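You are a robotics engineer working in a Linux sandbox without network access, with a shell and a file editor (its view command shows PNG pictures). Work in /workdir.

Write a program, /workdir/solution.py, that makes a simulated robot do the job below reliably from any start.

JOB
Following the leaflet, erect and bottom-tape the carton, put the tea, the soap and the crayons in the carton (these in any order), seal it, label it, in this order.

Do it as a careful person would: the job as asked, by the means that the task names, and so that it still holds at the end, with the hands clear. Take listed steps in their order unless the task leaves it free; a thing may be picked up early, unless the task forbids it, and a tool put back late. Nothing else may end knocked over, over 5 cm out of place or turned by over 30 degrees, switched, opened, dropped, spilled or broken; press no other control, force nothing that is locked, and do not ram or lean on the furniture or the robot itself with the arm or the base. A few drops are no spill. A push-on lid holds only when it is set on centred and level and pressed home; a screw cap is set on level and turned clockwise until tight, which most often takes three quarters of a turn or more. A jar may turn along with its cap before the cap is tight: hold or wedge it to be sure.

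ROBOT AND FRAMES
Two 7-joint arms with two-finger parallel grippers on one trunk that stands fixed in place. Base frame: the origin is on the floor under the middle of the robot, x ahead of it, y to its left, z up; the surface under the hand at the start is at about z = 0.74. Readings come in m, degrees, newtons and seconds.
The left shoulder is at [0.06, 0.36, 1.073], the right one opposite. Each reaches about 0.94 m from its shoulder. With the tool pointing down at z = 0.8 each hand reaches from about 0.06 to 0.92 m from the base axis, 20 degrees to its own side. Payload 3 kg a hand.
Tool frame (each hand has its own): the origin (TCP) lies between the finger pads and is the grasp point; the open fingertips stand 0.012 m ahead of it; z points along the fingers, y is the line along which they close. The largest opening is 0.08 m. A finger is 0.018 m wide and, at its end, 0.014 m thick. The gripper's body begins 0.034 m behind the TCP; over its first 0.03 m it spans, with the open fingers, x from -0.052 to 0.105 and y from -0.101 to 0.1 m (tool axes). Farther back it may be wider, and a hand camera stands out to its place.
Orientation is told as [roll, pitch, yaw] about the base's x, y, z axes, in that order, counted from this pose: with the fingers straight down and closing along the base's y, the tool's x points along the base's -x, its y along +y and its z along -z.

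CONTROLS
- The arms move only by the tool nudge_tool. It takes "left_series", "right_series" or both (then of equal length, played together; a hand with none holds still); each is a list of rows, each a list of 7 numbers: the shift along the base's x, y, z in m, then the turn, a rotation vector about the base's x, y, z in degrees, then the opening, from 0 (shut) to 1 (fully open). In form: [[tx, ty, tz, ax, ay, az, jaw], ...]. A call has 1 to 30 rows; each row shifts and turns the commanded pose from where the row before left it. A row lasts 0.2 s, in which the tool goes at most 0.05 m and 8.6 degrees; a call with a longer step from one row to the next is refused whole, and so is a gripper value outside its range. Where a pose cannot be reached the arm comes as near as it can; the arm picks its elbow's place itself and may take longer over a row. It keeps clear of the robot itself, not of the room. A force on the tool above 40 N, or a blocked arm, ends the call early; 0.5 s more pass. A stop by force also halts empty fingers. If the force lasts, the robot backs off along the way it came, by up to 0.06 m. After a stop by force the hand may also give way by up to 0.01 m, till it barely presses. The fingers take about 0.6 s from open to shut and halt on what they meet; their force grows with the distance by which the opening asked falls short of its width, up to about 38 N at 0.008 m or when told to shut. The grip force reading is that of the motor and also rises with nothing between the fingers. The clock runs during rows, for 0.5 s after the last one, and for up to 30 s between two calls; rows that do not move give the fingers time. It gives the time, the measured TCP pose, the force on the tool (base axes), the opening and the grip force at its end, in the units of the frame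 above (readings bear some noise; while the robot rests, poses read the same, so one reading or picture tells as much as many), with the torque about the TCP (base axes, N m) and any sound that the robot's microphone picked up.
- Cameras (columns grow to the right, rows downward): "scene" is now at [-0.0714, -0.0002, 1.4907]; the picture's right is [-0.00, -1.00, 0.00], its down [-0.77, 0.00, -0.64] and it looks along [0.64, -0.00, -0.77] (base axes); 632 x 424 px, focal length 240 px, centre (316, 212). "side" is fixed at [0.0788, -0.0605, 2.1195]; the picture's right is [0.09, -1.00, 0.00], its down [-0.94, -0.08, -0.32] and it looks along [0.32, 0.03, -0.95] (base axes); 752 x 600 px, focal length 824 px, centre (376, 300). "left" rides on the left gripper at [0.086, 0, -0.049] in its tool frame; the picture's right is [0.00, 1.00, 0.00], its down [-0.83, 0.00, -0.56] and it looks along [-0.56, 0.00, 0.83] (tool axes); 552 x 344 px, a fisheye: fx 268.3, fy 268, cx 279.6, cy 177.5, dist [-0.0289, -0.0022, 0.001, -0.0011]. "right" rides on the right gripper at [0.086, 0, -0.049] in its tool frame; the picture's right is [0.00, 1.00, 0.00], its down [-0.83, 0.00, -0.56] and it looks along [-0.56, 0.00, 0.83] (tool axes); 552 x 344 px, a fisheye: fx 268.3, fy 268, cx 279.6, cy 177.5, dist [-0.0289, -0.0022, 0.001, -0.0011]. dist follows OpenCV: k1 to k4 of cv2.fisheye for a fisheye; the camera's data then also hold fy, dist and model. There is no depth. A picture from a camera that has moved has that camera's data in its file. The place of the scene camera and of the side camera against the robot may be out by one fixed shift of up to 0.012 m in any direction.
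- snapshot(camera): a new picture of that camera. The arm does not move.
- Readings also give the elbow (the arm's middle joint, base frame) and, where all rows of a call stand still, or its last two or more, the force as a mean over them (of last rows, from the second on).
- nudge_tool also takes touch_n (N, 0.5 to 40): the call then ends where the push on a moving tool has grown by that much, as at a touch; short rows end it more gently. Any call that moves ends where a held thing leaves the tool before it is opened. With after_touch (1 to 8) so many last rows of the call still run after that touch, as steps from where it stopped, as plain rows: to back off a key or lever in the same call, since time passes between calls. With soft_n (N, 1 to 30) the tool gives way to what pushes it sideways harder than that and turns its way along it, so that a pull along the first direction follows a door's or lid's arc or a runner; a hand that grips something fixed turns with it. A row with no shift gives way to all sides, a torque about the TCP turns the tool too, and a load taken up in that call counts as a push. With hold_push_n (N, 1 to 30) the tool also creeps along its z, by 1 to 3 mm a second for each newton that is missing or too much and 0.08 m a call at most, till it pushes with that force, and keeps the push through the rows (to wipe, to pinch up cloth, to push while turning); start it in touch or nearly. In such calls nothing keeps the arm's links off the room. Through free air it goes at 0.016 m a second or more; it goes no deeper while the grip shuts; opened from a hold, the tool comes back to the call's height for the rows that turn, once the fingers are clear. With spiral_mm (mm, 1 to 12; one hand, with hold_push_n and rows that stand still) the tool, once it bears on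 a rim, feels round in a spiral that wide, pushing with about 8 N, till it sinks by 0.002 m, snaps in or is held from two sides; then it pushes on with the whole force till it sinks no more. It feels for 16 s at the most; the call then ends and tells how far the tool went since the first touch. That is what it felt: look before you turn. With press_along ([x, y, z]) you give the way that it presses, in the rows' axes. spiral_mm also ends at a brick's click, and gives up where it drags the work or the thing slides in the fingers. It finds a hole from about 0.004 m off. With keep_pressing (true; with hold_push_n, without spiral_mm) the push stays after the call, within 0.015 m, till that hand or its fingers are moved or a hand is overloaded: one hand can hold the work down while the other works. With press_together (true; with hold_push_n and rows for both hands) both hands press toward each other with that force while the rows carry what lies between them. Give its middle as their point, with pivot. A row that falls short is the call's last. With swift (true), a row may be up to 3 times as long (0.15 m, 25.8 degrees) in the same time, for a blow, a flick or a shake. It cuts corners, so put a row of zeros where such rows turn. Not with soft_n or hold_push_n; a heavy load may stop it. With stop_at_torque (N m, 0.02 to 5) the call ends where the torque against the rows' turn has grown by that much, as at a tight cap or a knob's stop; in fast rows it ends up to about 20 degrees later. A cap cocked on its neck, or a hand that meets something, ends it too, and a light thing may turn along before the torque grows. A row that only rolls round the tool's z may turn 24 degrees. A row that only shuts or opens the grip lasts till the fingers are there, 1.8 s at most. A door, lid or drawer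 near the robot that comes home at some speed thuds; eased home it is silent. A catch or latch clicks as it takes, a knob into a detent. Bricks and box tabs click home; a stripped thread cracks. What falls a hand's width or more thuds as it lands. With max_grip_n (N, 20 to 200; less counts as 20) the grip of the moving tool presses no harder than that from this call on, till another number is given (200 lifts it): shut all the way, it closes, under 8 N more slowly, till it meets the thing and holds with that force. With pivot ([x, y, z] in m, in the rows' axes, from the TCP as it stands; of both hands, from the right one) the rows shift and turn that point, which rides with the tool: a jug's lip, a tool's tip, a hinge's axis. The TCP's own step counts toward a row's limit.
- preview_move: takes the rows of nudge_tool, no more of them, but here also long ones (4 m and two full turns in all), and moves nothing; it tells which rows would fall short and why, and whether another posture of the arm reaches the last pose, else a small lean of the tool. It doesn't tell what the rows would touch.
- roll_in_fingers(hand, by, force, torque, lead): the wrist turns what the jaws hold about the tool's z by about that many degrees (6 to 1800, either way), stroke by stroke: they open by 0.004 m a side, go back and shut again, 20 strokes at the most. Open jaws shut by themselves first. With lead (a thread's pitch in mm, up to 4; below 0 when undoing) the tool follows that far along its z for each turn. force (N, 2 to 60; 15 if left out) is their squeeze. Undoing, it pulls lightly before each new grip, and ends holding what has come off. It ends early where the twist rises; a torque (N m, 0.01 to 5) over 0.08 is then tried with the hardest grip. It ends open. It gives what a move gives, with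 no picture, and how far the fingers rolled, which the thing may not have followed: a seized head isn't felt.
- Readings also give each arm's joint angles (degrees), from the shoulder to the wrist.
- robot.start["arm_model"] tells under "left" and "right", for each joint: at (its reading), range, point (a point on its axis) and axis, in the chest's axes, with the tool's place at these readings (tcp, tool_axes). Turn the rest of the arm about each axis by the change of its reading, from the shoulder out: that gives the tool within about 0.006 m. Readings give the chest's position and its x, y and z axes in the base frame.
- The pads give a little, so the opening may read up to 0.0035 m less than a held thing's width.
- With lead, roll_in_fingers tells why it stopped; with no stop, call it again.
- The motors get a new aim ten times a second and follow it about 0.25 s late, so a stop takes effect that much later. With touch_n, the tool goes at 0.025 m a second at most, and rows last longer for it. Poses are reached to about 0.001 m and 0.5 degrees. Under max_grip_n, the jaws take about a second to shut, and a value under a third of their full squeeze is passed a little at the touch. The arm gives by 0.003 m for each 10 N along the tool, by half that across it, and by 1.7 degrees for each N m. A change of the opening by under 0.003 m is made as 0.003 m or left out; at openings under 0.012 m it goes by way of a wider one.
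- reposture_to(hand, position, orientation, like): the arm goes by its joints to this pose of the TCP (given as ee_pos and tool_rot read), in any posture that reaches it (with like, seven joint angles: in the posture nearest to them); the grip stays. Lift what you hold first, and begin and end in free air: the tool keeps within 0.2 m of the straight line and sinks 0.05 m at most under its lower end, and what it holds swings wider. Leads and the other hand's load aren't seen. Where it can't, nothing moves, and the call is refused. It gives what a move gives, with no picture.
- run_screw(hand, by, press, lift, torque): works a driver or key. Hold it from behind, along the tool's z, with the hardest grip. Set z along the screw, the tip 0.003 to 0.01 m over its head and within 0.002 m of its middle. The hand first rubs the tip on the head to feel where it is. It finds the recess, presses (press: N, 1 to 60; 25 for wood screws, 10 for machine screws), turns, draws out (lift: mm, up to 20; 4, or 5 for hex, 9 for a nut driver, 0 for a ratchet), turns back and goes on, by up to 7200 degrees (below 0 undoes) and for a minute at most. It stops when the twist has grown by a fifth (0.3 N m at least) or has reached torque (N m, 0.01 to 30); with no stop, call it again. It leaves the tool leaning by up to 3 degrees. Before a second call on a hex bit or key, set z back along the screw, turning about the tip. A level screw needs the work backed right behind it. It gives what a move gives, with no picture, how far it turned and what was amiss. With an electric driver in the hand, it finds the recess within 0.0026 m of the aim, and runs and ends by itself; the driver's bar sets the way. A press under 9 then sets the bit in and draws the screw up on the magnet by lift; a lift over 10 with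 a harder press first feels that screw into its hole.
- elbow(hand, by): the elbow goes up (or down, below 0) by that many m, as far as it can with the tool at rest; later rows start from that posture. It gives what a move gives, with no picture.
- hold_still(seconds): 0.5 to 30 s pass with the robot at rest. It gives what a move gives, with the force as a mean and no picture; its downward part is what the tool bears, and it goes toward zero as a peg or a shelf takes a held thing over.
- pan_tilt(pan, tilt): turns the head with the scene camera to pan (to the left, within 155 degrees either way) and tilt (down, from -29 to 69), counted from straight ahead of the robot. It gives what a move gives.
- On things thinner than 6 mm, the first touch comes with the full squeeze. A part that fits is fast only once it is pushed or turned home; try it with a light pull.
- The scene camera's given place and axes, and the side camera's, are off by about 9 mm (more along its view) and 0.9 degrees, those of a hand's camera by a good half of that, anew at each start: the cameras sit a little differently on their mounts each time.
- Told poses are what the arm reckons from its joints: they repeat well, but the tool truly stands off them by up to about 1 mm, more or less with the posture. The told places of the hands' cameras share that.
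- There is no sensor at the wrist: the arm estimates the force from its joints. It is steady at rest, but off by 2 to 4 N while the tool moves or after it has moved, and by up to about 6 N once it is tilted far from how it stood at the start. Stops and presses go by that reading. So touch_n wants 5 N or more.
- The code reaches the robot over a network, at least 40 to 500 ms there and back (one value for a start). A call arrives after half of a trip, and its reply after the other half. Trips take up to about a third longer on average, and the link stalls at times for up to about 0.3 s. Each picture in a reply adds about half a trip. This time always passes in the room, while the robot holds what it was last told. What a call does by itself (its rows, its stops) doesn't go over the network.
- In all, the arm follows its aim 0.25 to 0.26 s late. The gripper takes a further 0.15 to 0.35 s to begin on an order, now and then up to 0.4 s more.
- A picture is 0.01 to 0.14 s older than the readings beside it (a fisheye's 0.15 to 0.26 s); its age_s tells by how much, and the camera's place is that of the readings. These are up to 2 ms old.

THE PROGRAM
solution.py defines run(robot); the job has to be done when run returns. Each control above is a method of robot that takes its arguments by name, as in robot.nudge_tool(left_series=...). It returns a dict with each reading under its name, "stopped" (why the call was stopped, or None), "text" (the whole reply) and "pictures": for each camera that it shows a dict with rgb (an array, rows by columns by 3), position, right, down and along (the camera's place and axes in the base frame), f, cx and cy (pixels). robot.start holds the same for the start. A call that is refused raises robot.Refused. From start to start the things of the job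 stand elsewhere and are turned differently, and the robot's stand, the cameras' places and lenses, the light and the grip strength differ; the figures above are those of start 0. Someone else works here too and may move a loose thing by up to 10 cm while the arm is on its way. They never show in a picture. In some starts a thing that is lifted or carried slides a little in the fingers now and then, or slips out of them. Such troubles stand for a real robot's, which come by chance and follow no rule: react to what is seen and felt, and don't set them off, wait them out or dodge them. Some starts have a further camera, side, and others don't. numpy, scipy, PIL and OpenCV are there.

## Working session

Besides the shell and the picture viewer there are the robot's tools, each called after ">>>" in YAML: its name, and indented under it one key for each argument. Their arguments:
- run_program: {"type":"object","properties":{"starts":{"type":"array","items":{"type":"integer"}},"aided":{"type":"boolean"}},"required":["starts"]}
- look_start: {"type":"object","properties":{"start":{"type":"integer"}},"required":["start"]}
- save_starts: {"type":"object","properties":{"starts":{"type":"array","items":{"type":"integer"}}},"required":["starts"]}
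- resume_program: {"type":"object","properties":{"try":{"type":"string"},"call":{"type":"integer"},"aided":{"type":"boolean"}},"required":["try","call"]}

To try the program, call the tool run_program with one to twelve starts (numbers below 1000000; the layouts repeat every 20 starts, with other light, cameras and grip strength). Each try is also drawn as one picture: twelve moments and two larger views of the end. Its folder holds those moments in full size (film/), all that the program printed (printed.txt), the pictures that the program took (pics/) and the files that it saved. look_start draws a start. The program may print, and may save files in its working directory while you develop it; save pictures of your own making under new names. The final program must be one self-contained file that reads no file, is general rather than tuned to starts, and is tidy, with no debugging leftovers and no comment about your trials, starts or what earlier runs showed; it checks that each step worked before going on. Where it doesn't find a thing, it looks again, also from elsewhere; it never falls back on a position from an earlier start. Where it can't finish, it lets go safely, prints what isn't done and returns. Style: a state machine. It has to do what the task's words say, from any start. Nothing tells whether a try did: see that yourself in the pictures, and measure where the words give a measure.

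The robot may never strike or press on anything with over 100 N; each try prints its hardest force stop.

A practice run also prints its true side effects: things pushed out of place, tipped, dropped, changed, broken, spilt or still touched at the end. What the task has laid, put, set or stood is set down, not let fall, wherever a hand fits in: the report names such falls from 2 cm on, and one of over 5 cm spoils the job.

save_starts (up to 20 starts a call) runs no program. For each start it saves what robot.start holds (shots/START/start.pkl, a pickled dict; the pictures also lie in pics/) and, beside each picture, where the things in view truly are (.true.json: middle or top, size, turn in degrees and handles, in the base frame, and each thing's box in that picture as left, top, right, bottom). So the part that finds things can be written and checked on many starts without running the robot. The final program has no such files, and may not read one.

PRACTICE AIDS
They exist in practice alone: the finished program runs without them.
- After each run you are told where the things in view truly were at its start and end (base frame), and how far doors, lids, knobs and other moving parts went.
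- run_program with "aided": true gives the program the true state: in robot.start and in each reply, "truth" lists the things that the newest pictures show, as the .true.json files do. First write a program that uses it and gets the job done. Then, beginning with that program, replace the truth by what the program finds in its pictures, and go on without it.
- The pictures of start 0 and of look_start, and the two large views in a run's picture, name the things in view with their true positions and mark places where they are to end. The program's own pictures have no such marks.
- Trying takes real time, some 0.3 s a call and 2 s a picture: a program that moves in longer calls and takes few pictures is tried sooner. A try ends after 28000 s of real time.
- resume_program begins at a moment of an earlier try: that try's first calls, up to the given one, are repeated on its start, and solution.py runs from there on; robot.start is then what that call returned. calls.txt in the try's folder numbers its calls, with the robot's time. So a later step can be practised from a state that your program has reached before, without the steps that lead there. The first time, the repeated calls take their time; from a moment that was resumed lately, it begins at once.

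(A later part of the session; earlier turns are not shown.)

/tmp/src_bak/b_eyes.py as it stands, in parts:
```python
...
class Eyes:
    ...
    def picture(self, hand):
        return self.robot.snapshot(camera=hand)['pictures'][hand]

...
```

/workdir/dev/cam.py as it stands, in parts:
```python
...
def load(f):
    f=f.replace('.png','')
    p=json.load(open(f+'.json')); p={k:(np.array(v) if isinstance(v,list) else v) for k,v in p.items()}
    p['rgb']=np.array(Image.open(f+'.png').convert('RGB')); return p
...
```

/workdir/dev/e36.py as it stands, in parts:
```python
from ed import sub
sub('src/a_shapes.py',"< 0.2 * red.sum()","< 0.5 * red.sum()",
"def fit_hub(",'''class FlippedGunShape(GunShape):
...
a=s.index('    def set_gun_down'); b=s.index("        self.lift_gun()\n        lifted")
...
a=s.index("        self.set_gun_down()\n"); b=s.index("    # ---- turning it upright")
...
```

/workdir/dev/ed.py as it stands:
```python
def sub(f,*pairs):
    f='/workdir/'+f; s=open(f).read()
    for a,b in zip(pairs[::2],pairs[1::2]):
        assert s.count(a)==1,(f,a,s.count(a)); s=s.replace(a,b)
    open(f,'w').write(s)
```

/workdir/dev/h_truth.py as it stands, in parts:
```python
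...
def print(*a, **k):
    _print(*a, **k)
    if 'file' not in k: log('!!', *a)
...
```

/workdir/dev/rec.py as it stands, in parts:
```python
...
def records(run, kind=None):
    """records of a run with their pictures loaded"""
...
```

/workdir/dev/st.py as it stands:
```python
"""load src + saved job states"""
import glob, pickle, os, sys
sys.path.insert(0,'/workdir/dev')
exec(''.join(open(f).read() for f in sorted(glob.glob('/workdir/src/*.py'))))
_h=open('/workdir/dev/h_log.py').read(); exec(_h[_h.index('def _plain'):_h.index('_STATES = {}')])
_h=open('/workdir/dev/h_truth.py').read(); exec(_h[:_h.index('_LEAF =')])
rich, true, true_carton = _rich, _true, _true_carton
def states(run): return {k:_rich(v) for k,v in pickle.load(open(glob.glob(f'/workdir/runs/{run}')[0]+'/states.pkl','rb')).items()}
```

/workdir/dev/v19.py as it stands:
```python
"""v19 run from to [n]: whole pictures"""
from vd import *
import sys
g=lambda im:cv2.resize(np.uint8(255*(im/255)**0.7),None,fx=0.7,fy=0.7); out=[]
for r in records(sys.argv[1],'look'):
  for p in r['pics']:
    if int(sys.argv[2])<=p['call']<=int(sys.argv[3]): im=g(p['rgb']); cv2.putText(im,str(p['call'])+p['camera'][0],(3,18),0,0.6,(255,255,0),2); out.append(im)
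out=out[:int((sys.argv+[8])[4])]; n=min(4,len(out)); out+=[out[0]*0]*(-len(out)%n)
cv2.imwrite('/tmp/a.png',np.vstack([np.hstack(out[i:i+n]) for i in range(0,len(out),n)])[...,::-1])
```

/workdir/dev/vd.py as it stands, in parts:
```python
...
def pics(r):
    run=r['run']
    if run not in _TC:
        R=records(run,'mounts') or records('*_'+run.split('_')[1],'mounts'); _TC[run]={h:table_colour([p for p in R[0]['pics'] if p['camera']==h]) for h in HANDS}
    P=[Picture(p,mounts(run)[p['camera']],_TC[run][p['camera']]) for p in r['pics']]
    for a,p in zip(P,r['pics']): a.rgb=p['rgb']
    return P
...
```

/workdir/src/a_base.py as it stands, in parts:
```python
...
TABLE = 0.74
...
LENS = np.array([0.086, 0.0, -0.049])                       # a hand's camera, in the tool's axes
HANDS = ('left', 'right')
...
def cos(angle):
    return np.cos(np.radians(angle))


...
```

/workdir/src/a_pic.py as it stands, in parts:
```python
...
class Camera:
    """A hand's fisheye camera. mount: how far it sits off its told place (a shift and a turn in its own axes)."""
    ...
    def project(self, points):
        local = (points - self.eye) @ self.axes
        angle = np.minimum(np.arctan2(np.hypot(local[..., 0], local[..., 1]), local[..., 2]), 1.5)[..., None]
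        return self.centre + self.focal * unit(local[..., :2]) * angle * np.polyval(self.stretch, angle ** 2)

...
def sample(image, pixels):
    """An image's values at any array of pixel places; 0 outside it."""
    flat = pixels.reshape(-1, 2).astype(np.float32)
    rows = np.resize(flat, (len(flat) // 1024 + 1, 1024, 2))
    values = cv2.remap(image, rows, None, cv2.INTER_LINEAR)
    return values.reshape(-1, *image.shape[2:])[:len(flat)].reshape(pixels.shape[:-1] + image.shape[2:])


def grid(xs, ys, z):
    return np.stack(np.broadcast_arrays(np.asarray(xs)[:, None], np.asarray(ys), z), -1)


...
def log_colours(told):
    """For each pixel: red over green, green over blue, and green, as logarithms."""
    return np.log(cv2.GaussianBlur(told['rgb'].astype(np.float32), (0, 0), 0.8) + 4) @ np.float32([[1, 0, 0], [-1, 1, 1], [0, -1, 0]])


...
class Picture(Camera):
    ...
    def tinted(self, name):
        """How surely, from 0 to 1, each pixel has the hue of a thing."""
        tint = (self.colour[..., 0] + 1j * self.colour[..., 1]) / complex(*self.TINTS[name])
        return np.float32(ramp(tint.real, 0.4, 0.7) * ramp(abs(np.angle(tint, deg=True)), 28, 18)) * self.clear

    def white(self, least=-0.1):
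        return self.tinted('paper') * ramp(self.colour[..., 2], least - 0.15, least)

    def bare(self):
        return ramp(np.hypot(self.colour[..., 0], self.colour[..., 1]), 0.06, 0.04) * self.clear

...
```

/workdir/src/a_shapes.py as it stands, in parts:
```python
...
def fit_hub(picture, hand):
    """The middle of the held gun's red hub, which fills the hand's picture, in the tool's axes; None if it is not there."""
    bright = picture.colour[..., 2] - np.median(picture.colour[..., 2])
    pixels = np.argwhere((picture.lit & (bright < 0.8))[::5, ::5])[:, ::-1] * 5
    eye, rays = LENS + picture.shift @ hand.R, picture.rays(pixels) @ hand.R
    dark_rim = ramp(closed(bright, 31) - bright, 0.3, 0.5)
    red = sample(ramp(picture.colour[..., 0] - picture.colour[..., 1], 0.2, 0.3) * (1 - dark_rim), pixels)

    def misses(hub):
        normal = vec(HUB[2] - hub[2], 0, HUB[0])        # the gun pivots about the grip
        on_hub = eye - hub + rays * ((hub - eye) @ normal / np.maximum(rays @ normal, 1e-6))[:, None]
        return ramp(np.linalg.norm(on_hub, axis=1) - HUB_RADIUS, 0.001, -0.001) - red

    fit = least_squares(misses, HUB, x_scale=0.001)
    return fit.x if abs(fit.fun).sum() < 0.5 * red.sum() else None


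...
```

```bash
cd /workdir; export OMP_NUM_THREADS=1; python3 - <<'E'
import sys; sys.path.insert(0,'dev')
from ed import sub
sub('src/a_shapes.py', """    eye, rays = LENS + picture.shift @ hand.R,""", """    pixels = pixels[picture.rays(pixels) @ hand.R[:, 2] < cos(38)]      # right before the lens the hub is too near to show
    eye, rays = LENS + picture.shift @ hand.R,""")
E
sed -n 1,142p src/a_shapes.py; bash L 084_start94 20 62 | cut -c1-170; python3 dev/v19.py 084_start94 25 60 4
```

```text
# ---------------------------------------------------------------------------- fitting shapes to pictures

def face(middle, along, up):
    """The rectangle that rises by up from a side with this middle."""
    return [middle - along / 2, middle + along / 2, middle + along / 2 + up, middle - along / 2 + up]


def cuboid(size, foot=(0, 0, 0)):
    a, n, up = np.diag(size)
    sides = [face(s * across / 2, along, up) for s in (1, -1) for across, along in ((a, n), (n, a))]
    return np.array(sides + [face(up - a / 2, n, a), face(-a / 2, n, a)]) + foot


def agreement(faces, picture, mask):
    """The area of a shape's silhouette, the mask's sum over it, the length of its edges in view and how much of that shows."""
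    shares = np.arange(16)[:, None] / 16
    ring = (faces[:, :, None] * (1 - shares) + np.roll(faces, -1, 1)[:, :, None] * shares).reshape(len(faces), -1, 3)
    pixels = picture.project(ring)
    cover = np.zeros(mask.shape, np.uint8)
    for polygon in np.int32(pixels[:, ::2] * 16):
        cv2.fillPoly(cover, [polygon], 1, shift=4)
    piece = np.roll(pixels[:, ::2], -1, 1) - pixels[:, ::2]
    real, imaginary, clear = np.moveaxis(sample(picture.edges, pixels[:, 1::2]), -1, 0)
    shown = np.maximum(-real * cos(2 * heading_of(piece)) - imaginary * sin(2 * heading_of(piece)), 0) ** 2
    length = np.linalg.norm(piece, axis=-1)
    breadth = 2 * abs((pixels[:, 1::2, 0] * piece[..., 1]).sum(1)) / length.sum(1)      # the edges of a face seen edge-on count once
    length *= clear * picture.sees(ring[:, 1::2], faces) * np.interp(breadth, (2, 6), (0.5, 1))[:, None]
    area = cv2.countNonZero(cover)
    return area * cv2.mean(picture.clear, cover)[0], area * cv2.mean(mask, cover)[0], length.sum(), (length * shown).sum()


def climb(score, values, steps, halvings):
    """The values near these with the highest score, sought in ever smaller steps."""
    best, moves = score(values), np.diag(steps)[np.nonzero(steps)]
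    for _ in range(halvings):
        start = None
        while start is not values:
            start = values
            for move in (*moves, *-moves, None):
                trial = 2 * values - start if move is None else values + move
                if (value := score(trial)) > best:
                    values, best = trial, value
        moves = moves / 2
    return values


Fit = namedtuple('Fit', 'rank score spot rest shape')


class Shape:
    """How a thing looks, and the spot where it is expected. Its values: x, y, heading and the rest of what can change about it."""

    rest, steps, headings, tries = (), (0.008, 0.008, 6), range(0, 360, 15), 6
    patch, patch_size, overhang = (0, 0, 0), 0.1, 0.0   # where on the thing most of its colour is, and how far off the table at most
    least_cover, least_edges = 0.5, 0.3

    def __init__(self, guess=None):
        self.guess = guess

    def faces(self, values):
        return Spot(*values).world(self.own_faces)

    def plausible(self, values, pictures):
        return True

    def rank(self, values, pictures):
        """A shape of a higher rank is preferred wherever it fits."""
        return 0

    def candidates(self, pictures, masks, table):
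        """Spots with all headings, where the pictures show most of the thing's colour on the table."""
        places = grid(np.arange(0.15, 1.15, 0.01), np.arange(-0.65, 0.9, 0.01), TABLE + self.patch[2])
        shown = sum(p.at(np.maximum(mask - 0.25, 0), places) for p, mask in zip(pictures, masks))
        clear = sum(p.at(p.clear, places) for p in pictures)
        share = cv2.GaussianBlur(shown / (clear + 0.5) * (table.margin(places) > -self.overhang), (0, 0), self.patch_size / 0.01)
        for _ in range(2):
            peak = places[np.unravel_index(share.argmax(), share.shape)]
            share[np.linalg.norm(places - peak, axis=-1) < 2 * self.patch_size] = 0
            yield from (Spot(*peak[:2], heading).moved(-self.patch[0], -self.patch[1]) for heading in self.headings)

    def fit(self, pictures, table=None):
        """The fit that explains the pictures best, near the guess or anywhere on a table; None if it is poor."""
        masks = [np.float32(self.mask(p)) * p.clear for p in pictures]

        def totals(values):
            faces = self.faces(values)
            return np.sum([agreement(faces, *view) for view in zip(pictures, masks)], 0)

        def rough(values):
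            return totals(values) @ (0, 1, 0, 0.5)

        def fine(values):
            return totals(values) @ (0, 1, -3, 12)

        starts = [vec(*self.guess, *self.rest)] if self.guess else []
        if table:
            starts += sorted((vec(*spot, *self.rest) for spot in self.candidates(pictures, masks, table)), key=rough)[-self.tries:]
        fits = [self.polish(fine, climb(rough, start, 2 * vec(*self.steps), 3)) for start in starts]
        best = max(fits, key=lambda values: (self.plausible(values, pictures), fine(values)))
        hops = [np.r_[best[:2] + size * level(best[2] + by)[:2], best[2:]] for size in (0.007, 0.014) for by in range(0, 360, 90)]
        best = self.polish(fine, max([best] + [climb(fine, hop, vec(*self.steps) / 4, 2) for hop in hops], key=fine))
        area, covered, length, shown = totals(best)
        self.dbg = round(float(covered / (area + 1)), 2), round(float(shown / (length + 1)), 2), round(fine(best))
        if area > 200 and covered > self.least_cover * area and shown > self.least_edges * length and self.plausible(best, pictures):
            return Fit(self.rank(best, pictures), fine(best), Spot(*best[:2], wrap(best[2])), best[3:], self)
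        return None

    def polish(self, score, values):
        return climb(score, values, vec(*self.steps) / 2, 5)


def best_fit(shapes, pictures, table=None):
    return max(filter(None, (shape.fit(pictures, table) for shape in shapes)), key=lambda fit: (fit.rank, fit.score), default=None)


class GoodShape(Shape):
    headings, patch_size, least_cover, least_edges = range(0, 180, 15), 0.035, 0.0, 0.35

    def __init__(self, name, size, guess=None):
        super().__init__(guess)
        self.name, self.size, self.own_faces, self.patch = name, size, cuboid(size), 0.7 * size[2] * UP

    def mask(self, picture):
        return np.maximum(2 * picture.tinted(self.name), 1.2 * closed(picture.white(-0.5), 7)) - 1


class FlatShape(Shape):
    name, steps = 'flat carton', (0.008, 0.008, 3)
    own_faces = np.array([face(vec(a, -0.0008, z), FLAT[1] * Y, vec(length, 0, rise))
                          for a, z, length, rise in ((-0.1725, 0.007, 0.14, 0.005), (-0.0325, 0.0127, 0.202, 0))])

    def mask(self, picture):
        return 2 * closed(picture.tinted('card'), 7) - 1

    def plausible(self, values, pictures):
        """The dark slots between the flaps are behind the middle."""
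        slots = [Spot(*values).world(grid(a + np.arange(-0.012, 0.013, 0.002), np.r_[-0.11:-0.06:8j, 0.06:0.11:8j], 0.011))
                 for a in (-0.031, 0.031)]
        behind, ahead = (sum(np.ptp(p.at(p.colour[..., 2] * p.clear, slot).mean(1)) for p in pictures) for slot in slots)
        return behind > ahead


/workdir/runs/084_start94
20 snapshots+3 repos t28 L F-2,0,-2 w80.0 R F-1,-1,1 w80.0 
21 snapshots+3 repos t31 L F-1,0,-1 w80.0 R F-1,-1,1 w80.0 
22 snapshots+3 t32 L F-1,0,-1 w80.0 R F-1,-1,1 w80.0 
23 snapshots+4 hold_ t34 L F-1,0,-1 w80.0 R F-1,-1,1 w80.0 
26 snapshots+3 repos t43 L F-1,-2,-2 w80.0 R F-1,0,2 w80.0 
27 snapshots+3 repos t46 L F-1,-1,-2 w80.0 R F0,0,0 w80.0 
28 snapshots+3 t47 L F-1,-1,-2 w80.0 R F0,0,1 w80.0 
29 snapshots+4 hold_ t48 L F-1,-1,-2 w80.0 R F0,0,1 w80.0 
32 snapshots+3 repos t53 L F0,0,0 w80.0 R F-1,0,1 w80.0 
33 snapshots+3 repos t54 L F0,0,0 w80.0 R F1,-1,1 w80.0 
34 snapshots+3 t56 L F0,-1,0 w80.0 R F0,0,0 w80.0 
35 snapshots+4 hold_ t57 L F0,0,0 w80.0 R F0,0,0 w80.0 
38 snapshots+3 repos t61 L F0,-1,-2 w80.0 R F0,0,0 w80.0 
39 snapshots+3 repos t64 L F-1,-1,-1 w80.0 R F1,0,1 w80.0 
40 snapshots+3 t65 L F0,-2,-1 w80.0 R F1,-1,0 w80.0 
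41 snapshots+4 hold_ t66 L F0,-2,-1 w80.0 R F1,-1,0 w80.0 
44 snapshots+3 repos t83 L F-1,-1,-2 w80.0 R F0,0,0 w80.0 
45 snapshots+3 repos t85 L F-2,-1,-3 w80.0 R F0,-1,1 w80.0 
46 snapshots+3 t86 L F-2,-1,-3 w80.0 R F0,-1,2 w80.0 
47 snapshots+4 hold_ t87 L F-2,-1,-3 w80.0 R F0,-1,2 w80.0 
50 snapshots+4 hold_ t96 L F-2,-1,-3 w80.0 R F0,-1,2 w80.0 
53 snapshots+3 repos t100 L F-1,0,-1 w80.0 R F-1,-2,1 w80.0 
54 snapshots+3 repos t102 L F-1,-1,-1 w80.0 R F0,0,0 w80.0 
55 snapshots+3 t103 L F-1,-1,-2 w80.0 R F0,-1,0 w80.0 
56 snapshots+4 hold_ t104 L F-1,-1,-1 w80.0 R F0,0,0 w80.0 
59 snapshots+3 repos t109 L F0,-1,-1 w80.0 R F0,-1,0 w80.0 
60 snapshots+3 repos t111 L F0,-2,-2 w80.0 R F1,0,0 w80.0 
61 snapshots+3 t112 L F0,-2,-1 w80.0 R F0,0,1 w80.0 
62 snapshots+4 hold_ t114 L F0,-2,-1 w80.0 R F0,0,0 w80.0 
```

View /tmp/a.png

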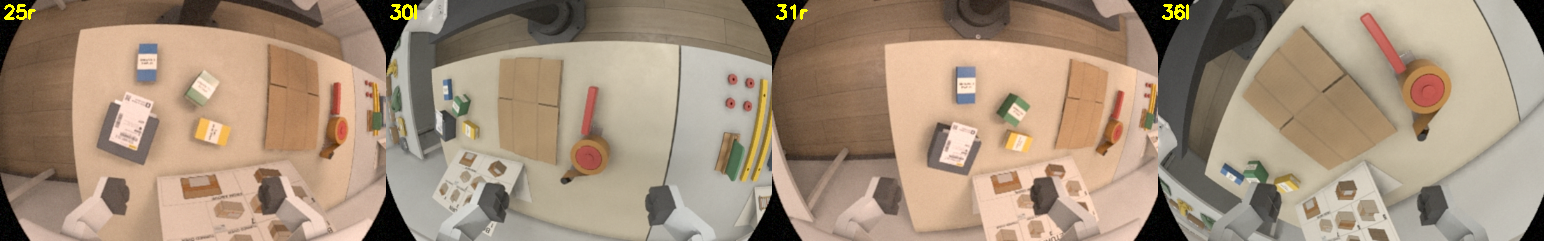

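```bash
cd /workdir; export OMP_NUM_THREADS=1; bash L 084_start94 0 130 | grep -v "snapshots+3" | cut -c1-150 | sed 's/L F.*//' | grep -v "withdraw\|take_good"; python3 dev/v19.py 084_start94 72 100 4; sed -n 1,200p dev/h_truth.py | grep -n "def \|log(" | cut -c1-160
```

```text
/workdir/runs/084_start94
== survey @0
5 snapshots+4 hold_ t8 
11 snapshots+4 hold_ t17 
17 snapshots+4 hold_ t25 
23 snapshots+4 hold_ t34 
29 snapshots+4 hold_ t48 
35 snapshots+4 hold_ t57 
41 snapshots+4 hold_ t66 
47 snapshots+4 hold_ t87 
50 snapshots+4 hold_ t96 
56 snapshots+4 hold_ t104 
62 snapshots+4 hold_ t114 
68 snapshots+4 hold_ t123 
74 snapshots+4 hold_ t133 
   see survey [(-0.06, 0.5, 9349, False), (-0.03, 0.45, 1576, False), (-0.07, 0.59, 2428, False), (0.06, 0.47, 3073, True), (0.42, 0.42, 9714, True), 
== make_room @76
79 snapshots+4 hold_ t155 
   see good tea 515 -90 145 (0.075, 0.05, 0.06) err -0.2 0.0 -0.1 (0.03, 0.61, 3275, True) (0.02, 0.48, 2050, True) (0.02, 0.3, 578, False)
84 snapshots+4 hold_ t166 
   see inplace tea False   (-0.14, 0.73, 4629, False)
!! make_room: the tea has been moved
== recover @85
== make_room @91
94 snapshots+4 hold_ t183 
   see good tea 515 -90 145 (0.075, 0.05, 0.06) err -0.5 0.3 0.1 (0.06, 0.62, 3465, True) (0.04, 0.5, 2338, True) (0.04, 0.3, 616, False)
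99 snapshots+4 hold_ t194 
   see inplace tea False   (-0.14, 0.71, 4509, False)
!! make_room: the tea has been moved
== recover @100
== make_room @105
108 snapshots+4 hold_ t208 
   see good tea 515 -90 145 (0.075, 0.05, 0.06) err -0.5 0.3 0.3 (0.02, 0.61, 3232, True) (0.01, 0.48, 2048, True) (0.01, 0.3, 440, False)
113 snapshots+4 hold_ t218 
   see inplace tea False   (-0.13, 0.73, 4817, False)
!! make_room: the tea has been moved
== recover @114
== make_room @119
122 snapshots+4 hold_ t232 
   see good tea 515 -90 145 (0.075, 0.05, 0.06) err -0.2 0.0 -0.1 (0.04, 0.62, 3377, True) (0.02, 0.5, 2212, True) (0.02, 0.3, 551, False)
127 snapshots+4 hold_ t243 
   see inplace tea False   (-0.13, 0.72, 4726, False)
!! make_room: the tea has been moved
== recover @128
4:def _true_carton(T, end):
16:def _true(kind, T, *a):
29:def _table_from_scene(p):
34:    L = np.log(im); c = np.stack([L[..., 0] - L[..., 1], L[..., 2] - L[..., 1], L[..., 1] * 0.12], -1)
42:def _record(kind, pics, args, T, result=None):
47:def _dev(self, snaps): _LAST[0] = [p for _, p in snaps]; _record('look', _LAST[0], (), {}); return _develop(self, snaps)
50:def _f(self, *a):
54:def _s(self, colour, points):
55:    r = _share(self, colour, points); log('   share', _sys._getframe(1).f_code.co_name, colour, round(float(r), 3)); return r
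57:def _watch(method, kind):
59:    def outer(self, *a):
62:        except Trouble: log('   see', kind, 'FAILED', _DBG); raise
65:        if kind == 'mounts': _record(kind, _LAST[0], (), T); log('   see survey', _DBG); return r
71:        log('   see', kind, a[0] if kind in ('good', 'inplace') else '', bool(r) if kind == 'inplace' else F(V(r)), getattr(r, 'size', '') if kind == 'good' 
76:def _slip2(self, *a):
77:    r = _slip(self, *a); log('   see slip', round(r[0] * 1000), round(r[1], 1)); return r
80:def print(*a, **k):
82:    if 'file' not in k: log('!!', *a)
83:def _hubshot(job, what='roll'):
86:def _grip2(self, hand, jaw):
92:def _tape2(self):
94:    def move(hand, *p, **k):
98:            log('   roller', round(1000 * (c[1] - 1.52 * (h - c)[1] + 0.077 * self.arms.aim['left'].R[:, 1] @ self.carton.box.n)))
```

View /tmp/a.png

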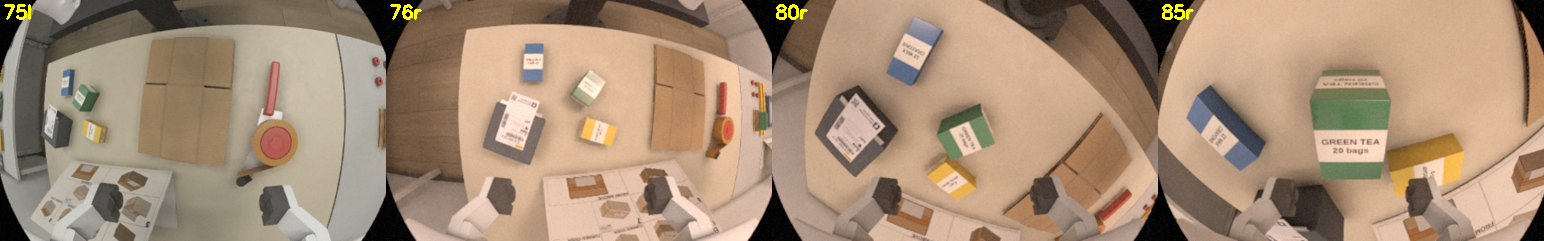

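```bash
cd /workdir/dev; export OMP_NUM_THREADS=1; cat > v23.py <<'E'
from vd import *
import sys, vd
out=[]
for r in records(sys.argv[1],'look'):
  for p,t in zip(pics(r) if any(str(t['call']) in sys.argv[2:] for t in r['pics']) else [],r['pics']):
    if str(t['call']) in sys.argv[2:]:
        m=np.dstack([p.tinted('crayons')+p.white(-0.5),p.tinted('tea')+p.tinted('soap')+p.white(-0.5),p.tinted('soap')+p.white(-0.5)+0.4*p.bare()])
        out.append(cv2.resize(np.uint8(255*np.clip(m,0,1)),None,fx=0.7,fy=0.7))
        if t['call']==85:
            for n,(x,y) in dict(green=(270,160),white=(240,225),table=(400,120),table2=(150,80),paper=(440,300)).items(): print(n,np.median(p.colour[y-4:y+4,x-4:x+4].reshape(-1,3),0))
print(vd._TC)
cv2.imwrite('/tmp/a.png',np.hstack(out))
E
python3 v23.py 084_start94 75 76 80 85; cd ..; grep -h "see good\|see inplace" runs/0{73,84}*/log.txt | awk '{k=$2" "$3; for(i=4;i<=NF;i++) if($i ~ /^\(-?[0-9.]+,$/ && $(i+3) ~ /True|False/){gsub(/[(,]/,"",$i); print k, $i; break}}' | sort -k1,2 -k3n | awk '{a[$1" "$2]=a[$1" "$2]" "$3} END{for(k in a) print k, substr(a[k],1,170)}'; grep -h "see survey" runs/084*/log.txt | sed -E 's/, [0-9-]+, True//g' | cut -c1-200
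```

```text
green [-0.63  0.36 -0.58]
white [-0.02 -0.01  0.14]
table [ 0.03  0.1  -0.06]
table2 [ 0.02  0.06 -0.03]
paper [ 0.   -0.    0.08]
{'084_start94': {'left': array([0.08, 0.19, 4.98], dtype=float32), 'right': array([0.23, 0.18, 5.12], dtype=float32)}}
good soap  0.05 0.2 0.38 0.39 0.43 0.43 0.44 0.45 0.45 0.48 0.49 0.49 0.51 0.51 0.53 0.53 0.55 0.55 0.55 0.57 0.6 0.61 0.62 0.62 0.62 0.63 0.64 0.64 0.64 0.64 0.64 0.64 0.65 0.65 0
inplace soap  0.31 0.34 0.34 0.39 0.39 0.42 0.43 0.43 0.45 0.46 0.46 0.47 0.47 0.47 0.47 0.48 0.48 0.49 0.49 0.5 0.5 0.51 0.51 0.51 0.52 0.52 0.52 0.52 0.53 0.53 0.53 0.53 0.53 0.53 0
inplace crayons  0.37 0.49 0.49 0.49 0.5 0.5 0.51 0.51 0.53 0.53 0.54 0.54 0.54 0.54 0.55 0.56 0.56 0.56 0.57 0.57 0.57 0.57 0.57 0.58 0.58 0.58 0.58 0.58 0.59 0.59 0.59 0.6 0.62 0.62 0.
good tea  0.02 0.02 0.03 0.03 0.03 0.04 0.04 0.04 0.06 0.07 0.33 0.33 0.34 0.34 0.34 0.35 0.35 0.35 0.35 0.35 0.36 0.37 0.37 0.39 0.4 0.41 0.41 0.42 0.42 0.42 0.42 0.43 0.44 0.46 
inplace tea  -0.14 -0.14 -0.14 -0.14 -0.14 -0.14 -0.13 -0.13 -0.13 0.14 0.18 0.24 0.28 0.29 0.31 0.32 0.35 0.35 0.36 0.37 0.37 0.38 0.38 0.39 0.39 0.39 0.39 0.4 0.4 0.4 0.4 0.4 0.4 0
good crayons  0.43 0.44 0.44 0.53 0.53 0.54 0.55 0.56 0.56 0.56 0.56 0.57 0.57 0.58 0.58 0.58 0.6 0.6 0.61 0.61 0.61 0.61 0.61 0.61 0.61 0.61 0.62 0.62 0.62 0.63 0.92
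   see survey [(0.37, 0.52), (0.27, 0.47), (0.56, 0.54), (0.79, 0.52), (0.42, 0.52), (0.75, 0.6), (0.9, 0.56)]
   see survey [(0.23, 0.48), (0.51, 0.5), (0.52, 0.54), (0.76, 0.52), (0.46, 0.56), (0.73, 0.54), (0.93, 0.62)]
   see survey [(0.44, 0.5), (0.46, 0.54), (0.54, 0.51), (0.67, 0.48), (0.42, 0.49), (0.7, 0.59), (0.92, 0.52)]
   see survey [(0.45, 0.5), (0.46, 0.44), (0.5, 0.53), (0.77, 0.49), (0.49, 0.53), (0.79, 0.53), (0.91, 0.57)]
   see survey [(0.41, 0.5), (0.53, 0.47), (0.48, 0.55), (0.74, 0.52), (0.41, 0.55), (0.83, 0.53), (0.92, 0.58)]
   see survey [(0.36, 0.52), (0.54, 0.54), (0.55, 0.58), (0.81, 0.54), (0.48, 0.55), (0.79, 0.49), (0.93, 0.62)]
   see survey [(0.35, 0.48), (0.4, 0.55), (0.58, 0.56), (0.83, 0.48), (0.44, 0.52), (0.76, 0.55), (0.93, 0.63)]
   see survey [(0.44, 0.44), (0.58, 0.55), (0.53, 0.55), (0.86, 0.51), (0.41, 0.52), (0.74, 0.54), (0.93, 0.63)]
   see survey [(0.36, 0.49), (0.55, 0.48), (0.44, 0.5), (0.8, 0.5), (0.36, 0.51), (0.72, 0.56), (0.92, 0.57)]
   see survey [(-0.06, 0.5, 9349, False), (-0.03, 0.45, 1576, False), (-0.07, 0.59, 2428, False), (0.06, 0.47), (0.42, 0.42), (0.16, 0.57), (0.65, 0.07, 20892, False), (0.43, 0.35), (0.44, 0.28, 1426,
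   see survey [(0.47, 0.49), (0.48, 0.48), (0.44, 0.57), (0.83, 0.52), (0.46, 0.52), (0.75, 0.55), (0.91, 0.55)]
   see survey [(0.51, 0.51), (0.46, 0.53), (0.54, 0.55), (0.77, 0.5), (0.45, 0.52), (0.75, 0.58), (0.95, 0.59)]
```

View /tmp/a.png

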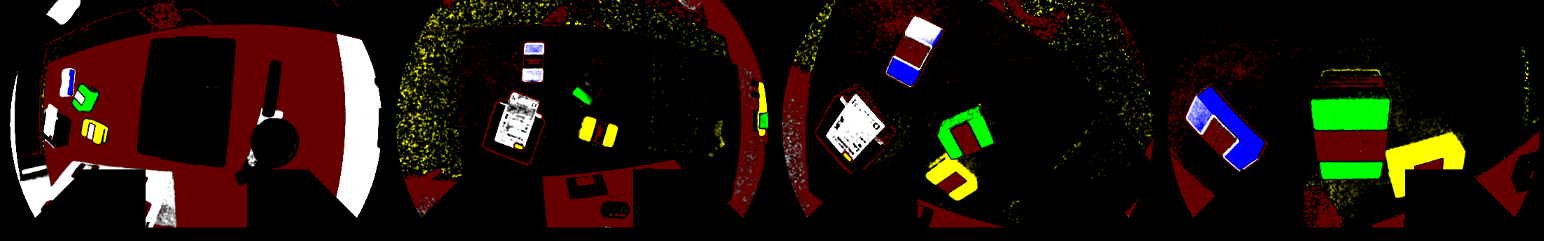

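```bash
cd /workdir/dev; export OMP_NUM_THREADS=1; sed -n 175,275p ../src/a_shapes.py; cat > v24.py <<'E'
from vd import *
import os
if not os.path.exists('/tmp/surv.pkl'):
    S={}
    for r in records('0[5678]*','mounts'): S[r['run'].split('_')[1]]=r['pics'][:8]
    pickle.dump(S,open('/tmp/surv.pkl','wb'))
S=pickle.load(open('/tmp/surv.pkl','rb'))
S['start94']=[p for r in records('084_start94','look')[:1] for p in r['pics']]
print(len(S),len(S['start94']))
def modes(pictures,xs,ys,blur,rad,wb):
    places = grid(np.arange(*xs, 0.025), np.arange(*ys, 0.025), TABLE)
    seen = np.vstack([sample(cv2.blur(log_colours(told),(blur,blur)), Camera(told).project(places)).reshape(-1, 3) for told in pictures])
    seen = seen[(seen[:, 2] > 3) & (seen[:, 0] + seen[:, 1] < wb)]
    d=np.linalg.norm((seen[:, None] - seen) * (1, 1, 0.1), axis=2); n=(d<rad).sum(1); i=n.argmax()
    j=np.where(d[i]>0.08,n,0).argmax()
    return np.median(seen[d[i]<rad],0), n[j]/n[i], seen[j]
for opt in (((0.45,0.8),(-0.25,0.75),1,0.03,0.5),((0.45,0.8),(-0.25,0.75),1,0.03,5),((0.45,0.8),(-0.25,0.75),5,0.04,0.6),((0.45,0.7),(-0.35,0.7),5,0.04,5)):
    R=[(k[5:]+h[0],*modes([p for p in P if p['camera']==h],*opt)) for k,P in S.items() for h in HANDS]
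    print(opt); 
    for r in sorted(R,key=lambda r:-r[2])[:5]: print('  ',r[0],r[1],round(r[2],2),r[3])
    print('  sums',np.sort([r[1][0]+r[1][1] for r in R])[[0,1,2,3,len(R)//2,-6,-5,-4,-3,-2,-1]])
E
python3 v24.py
```

```text
    return fit.x if abs(fit.fun).sum() < 0.5 * red.sum() else None


class FeederShape(Shape):
    """The feeder with the label that stands out of it, about the label's middle."""

    name, patch, patch_size, least_cover = 'label', (0.035, 0, 0.06), 0.06, 0.1
    own_faces = np.vstack([cuboid(FEEDER - vec(0.011, 0, 0.001), 0.0315 * X),
                           [face(vec(-LABEL[0] / 2, 0, FEEDER[2]), LABEL[1] * Y, LABEL[0] * X)]])

    def mask(self, picture):
        body = picture.tinted('feeder') * ramp(picture.colour[..., 2], -0.1, -0.3)
        return np.maximum(2 * body, 1.2 * closed(picture.white(), 9)) - 1


class LeafletShape(Shape):
    name, steps, headings, patch, least_cover = 'leaflet', (0.02, 0.02, 6), range(-45, 46, 15), (-0.04, 0, 0.11), 0.3
    own_faces = np.array([face(-LEAFLET[0] / 2 * X, LEAFLET[1] * Y, LEAFLET[2] * vec(LEAFLET_SLOPE, 0, 1))])

    def mask(self, picture):
        paper = picture.white()
        printed = cv2.dilate(np.float32(closed(paper, 15) - paper > 0.7), np.ones((31, 31)))
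        return closed(paper, 25) * (1 + printed) - 1


# flaps: how far the near, far, left and right flap of the end that is up are folded in.
Carton = namedtuple('Carton', 'box skew flaps end')
SEALED = (90, 90, 90, 90)
SEAM = grid(np.linspace(-0.095, 0.095, 20), (-0.008, 0.008), CARD)


class CartonShape(Shape):
    """The standing carton. The rest of its values are the skew and the four flaps."""

    name, steps, headings, tries = 'carton', (0.008, 0.008, 4, 4, 0, 0, 0, 0), range(-60, 91, 30), 2
    patch, patch_size, least_cover = (0, 0, 0.1), 0.08, 0.35

    def __init__(self, guess):
        super().__init__(guess.box)
        self.end, self.rest = guess.end, (guess.skew, *guess.flaps)
        self.sealed = guess.flaps == SEALED

    def faces(self, values):
        x, y, heading, skew, *flaps = values
        long, short = level(heading), level(heading + skew)
        along, out = np.array([short, short, long, long]), level(heading + vec(skew + 90, skew - 90, 90, -90))
        feet = vec(x, y, TABLE + 0.001) + [-0.1 * long, 0.1 * long, 0.07 * short, -0.07 * short] + 0.002 * out
        wall, flap, height, angle = np.array([(0.14, 0.14, 0.205, 0.205), (0.135, 0.135, 0.194, 0.194),
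                                              RIM[self.end] + 0.001 - vec(CARD, CARD, 0, 0), flaps])[..., None]
        sides = np.hstack([face(feet, wall * along, height * UP),
                           face(feet + height * UP, flap * along, FLAP * (UP * cos(angle) - out * sin(angle)))]).swapaxes(0, 1)
        return sides if self.end == 'bottom' else np.vstack([sides, [face(feet[0], WIDTH * short, LENGTH * long)]])

    def mask(self, picture):
        card = np.maximum(picture.tinted('card'), picture.tinted('tape'))
        return np.maximum(2 * card, ramp(picture.colour[..., 2], -1.2, -1.6)) - 1

    def plausible(self, values, pictures):
        """It looks the same from behind, but is never turned that far."""
        return abs(wrap(values[2] - 15)) < 90

    def rank(self, values, pictures):
        """Tape on the seam speaks for a sealed carton, the lack of it against."""
        seam = Spot(*values[:3]).world(SEAM + RIM[self.end] * UP)
        return self.sealed * (min(p.at(p.tinted('tape'), seam).mean() for p in pictures) - 0.3)

    def polish(self, fine, values):
        if self.sealed:
            return super().polish(fine, values)

        def score(trial):
            return fine(trial) - 12 * np.minimum(abs(trial[4:] - self.rest[1:]), 20).sum()

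        for _ in range(2):
            values = climb(score, values, vec(*self.steps) / 2, 2)
            for i in 6, 7, 4, 5:
                covered = max(values[6:]) > 25
                angles = range(-90, 70, 4) if i > 5 else [88] if covered else range(-30, 70, 4)
                values = max((np.r_[values[:i], angle, values[i + 1:]] for angle in angles), key=score)
        return climb(score, values, vec(0.004, 0.004, 2, 2, 0, 0, 4, 4) + vec(0, 0, 0, 0, 4, 4, 0, 0) * (not covered), 4)


class Table:
    """The outline of the table: the rectangle round all that the pictures show bare."""

    def __init__(self, pictures):
        places = grid(np.arange(0.1, 1.3, 0.004), np.arange(-0.7, 1.0, 0.004), TABLE)
        bare, clear = sum(p.at(p.bare(), places) for p in pictures), sum(p.at(p.clear, places) for p in pictures)
        bare = cv2.morphologyEx(np.uint8(bare > 0.4 * clear + 0.5), cv2.MORPH_OPEN, np.ones((6, 6)))
        _, parts, stats, _ = cv2.connectedComponentsWithStats(closed(bare, 25))
        corners = cv2.boxPoints(cv2.minAreaRect(np.float32(places[parts == 1 + stats[1:, cv2.CC_STAT_AREA].argmax(), :2])))
        self.corners = corners if cv2.contourArea(corners, True) > 0 else corners[::-1]

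    def margin(self, points):
        """How far points lie within the outline."""
        sides = unit(np.roll(self.corners, -1, 0) - self.corners)
        inward = np.c_[-sides[:, 1], sides[:, 0]]
        return (points[..., :2] @ inward.T - (self.corners * inward).sum(1)).min(-1)
42 8
((0.45, 0.8), (-0.25, 0.75), 1, 0.03, 0.5)
   31l [0.04 0.13 4.92] 0.42 [0.18 0.28 4.6 ]
   37l [0.09 0.17 4.82] 0.41 [0.05 0.08 4.91]
   17l [0.12 0.19 4.87] 0.39 [0.09 0.1  4.9 ]
   41r [0.17 0.25 5.  ] 0.39 [0.12 0.14 5.01]
   77l [0.11 0.22 5.  ] 0.39 [0.08 0.13 5.05]
  sums [0.17 0.17 0.17 0.18 0.3  0.4  0.4  0.42 0.42 0.44 0.46]
((0.45, 0.8), (-0.25, 0.75), 1, 0.03, 5)
   72r [0.1  0.15 5.02] 0.61 [0.25 0.33 4.62]
   93l [0.09 0.22 5.07] 0.59 [0.25 0.42 4.72]
   29l [0.09 0.16 5.03] 0.59 [0.24 0.34 4.68]
   90r [0.11 0.23 4.9 ] 0.58 [0.27 0.41 4.5 ]
   89r [0.08 0.21 4.96] 0.58 [0.24 0.39 4.53]
  sums [0.17 0.17 0.17 0.18 0.3  0.4  0.42 0.42 0.44 0.46 0.53]
((0.45, 0.8), (-0.25, 0.75), 5, 0.04, 0.6)
   22r [0.06 0.11 4.94] 0.49 [0.2  0.27 4.55]
   29l [0.09 0.16 5.03] 0.49 [0.23 0.32 4.66]
   72r [0.1  0.15 5.01] 0.46 [0.24 0.31 4.52]
   31l [0.04 0.13 4.92] 0.45 [0.17 0.28 4.52]
   65r [0.04 0.19 5.21] 0.45 [0.18 0.37 4.79]
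  sums [0.16 0.17 0.17 0.18 0.3  0.4  0.42 0.42 0.44 0.46 0.53]
((0.45, 0.7), (-0.35, 0.7), 5, 0.04, 5)
   29l [0.09 0.15 5.03] 0.84 [0.24 0.33 4.7 ]
   89l [0.17 0.27 4.84] 0.76 [0.31 0.44 4.36]
   31l [0.04 0.13 4.9 ] 0.73 [0.18 0.28 4.5 ]
   89r [0.08 0.2  4.94] 0.73 [0.23 0.38 4.53]
   51l [0.17 0.29 4.88] 0.71 [0.32 0.46 4.54]
  sums [0.17 0.17 0.17 0.18 0.3  0.39 0.41 0.42 0.43 0.46 0.53]
```

```bash
cd /workdir/dev; export OMP_NUM_THREADS=1; cat > v24.py <<'E'
from vd import *
S=pickle.load(open('/tmp/surv.pkl','rb'))
def modes(pictures):
    places = grid(np.arange(0.45, 0.8, 0.025), np.arange(-0.25, 0.75, 0.025), TABLE)
    seen = np.vstack([sample(log_colours(told), Camera(told).project(places)).reshape(-1, 3) for told in pictures])
    seen = seen[(seen[:, 2] > 3)]
    d=np.linalg.norm((seen[:, None] - seen) * (1, 1, 0.1), axis=2); n=(d<0.03).sum(1); i=n.argmax(); ref=np.median(seen[d[i]<0.03],0)
    w=seen[:,0]+seen[:,1]; off=np.median(w)-ref[0]-ref[1]; q=[(w<ref[0]+ref[1]+s).mean() for s in (-0.05,0.05)]
    seen=seen[abs(w-np.median(w))<0.08]
    d=np.linalg.norm((seen[:, None] - seen) * (1, 1, 0.1), axis=2); n=(d<0.03).sum(1); i=n.argmax()
    j=np.where(d[i]>0.08,n,0).argmax()
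    return off,*q,n[j]/n[i],*(np.median(seen[d[i]<0.03],0)-ref)
R=np.array([modes([p for p in P if p['camera']==h]) for k,P in S.items() for h in HANDS]); np.set_printoptions(precision=3); print(R.min(0),R.max(0))
E
python3 v24.py
```

```text
[-0.014  0.096  0.573  0.002  0.     0.     0.   ] [0.019 0.352 0.843 0.031 0.    0.    0.   ]
```

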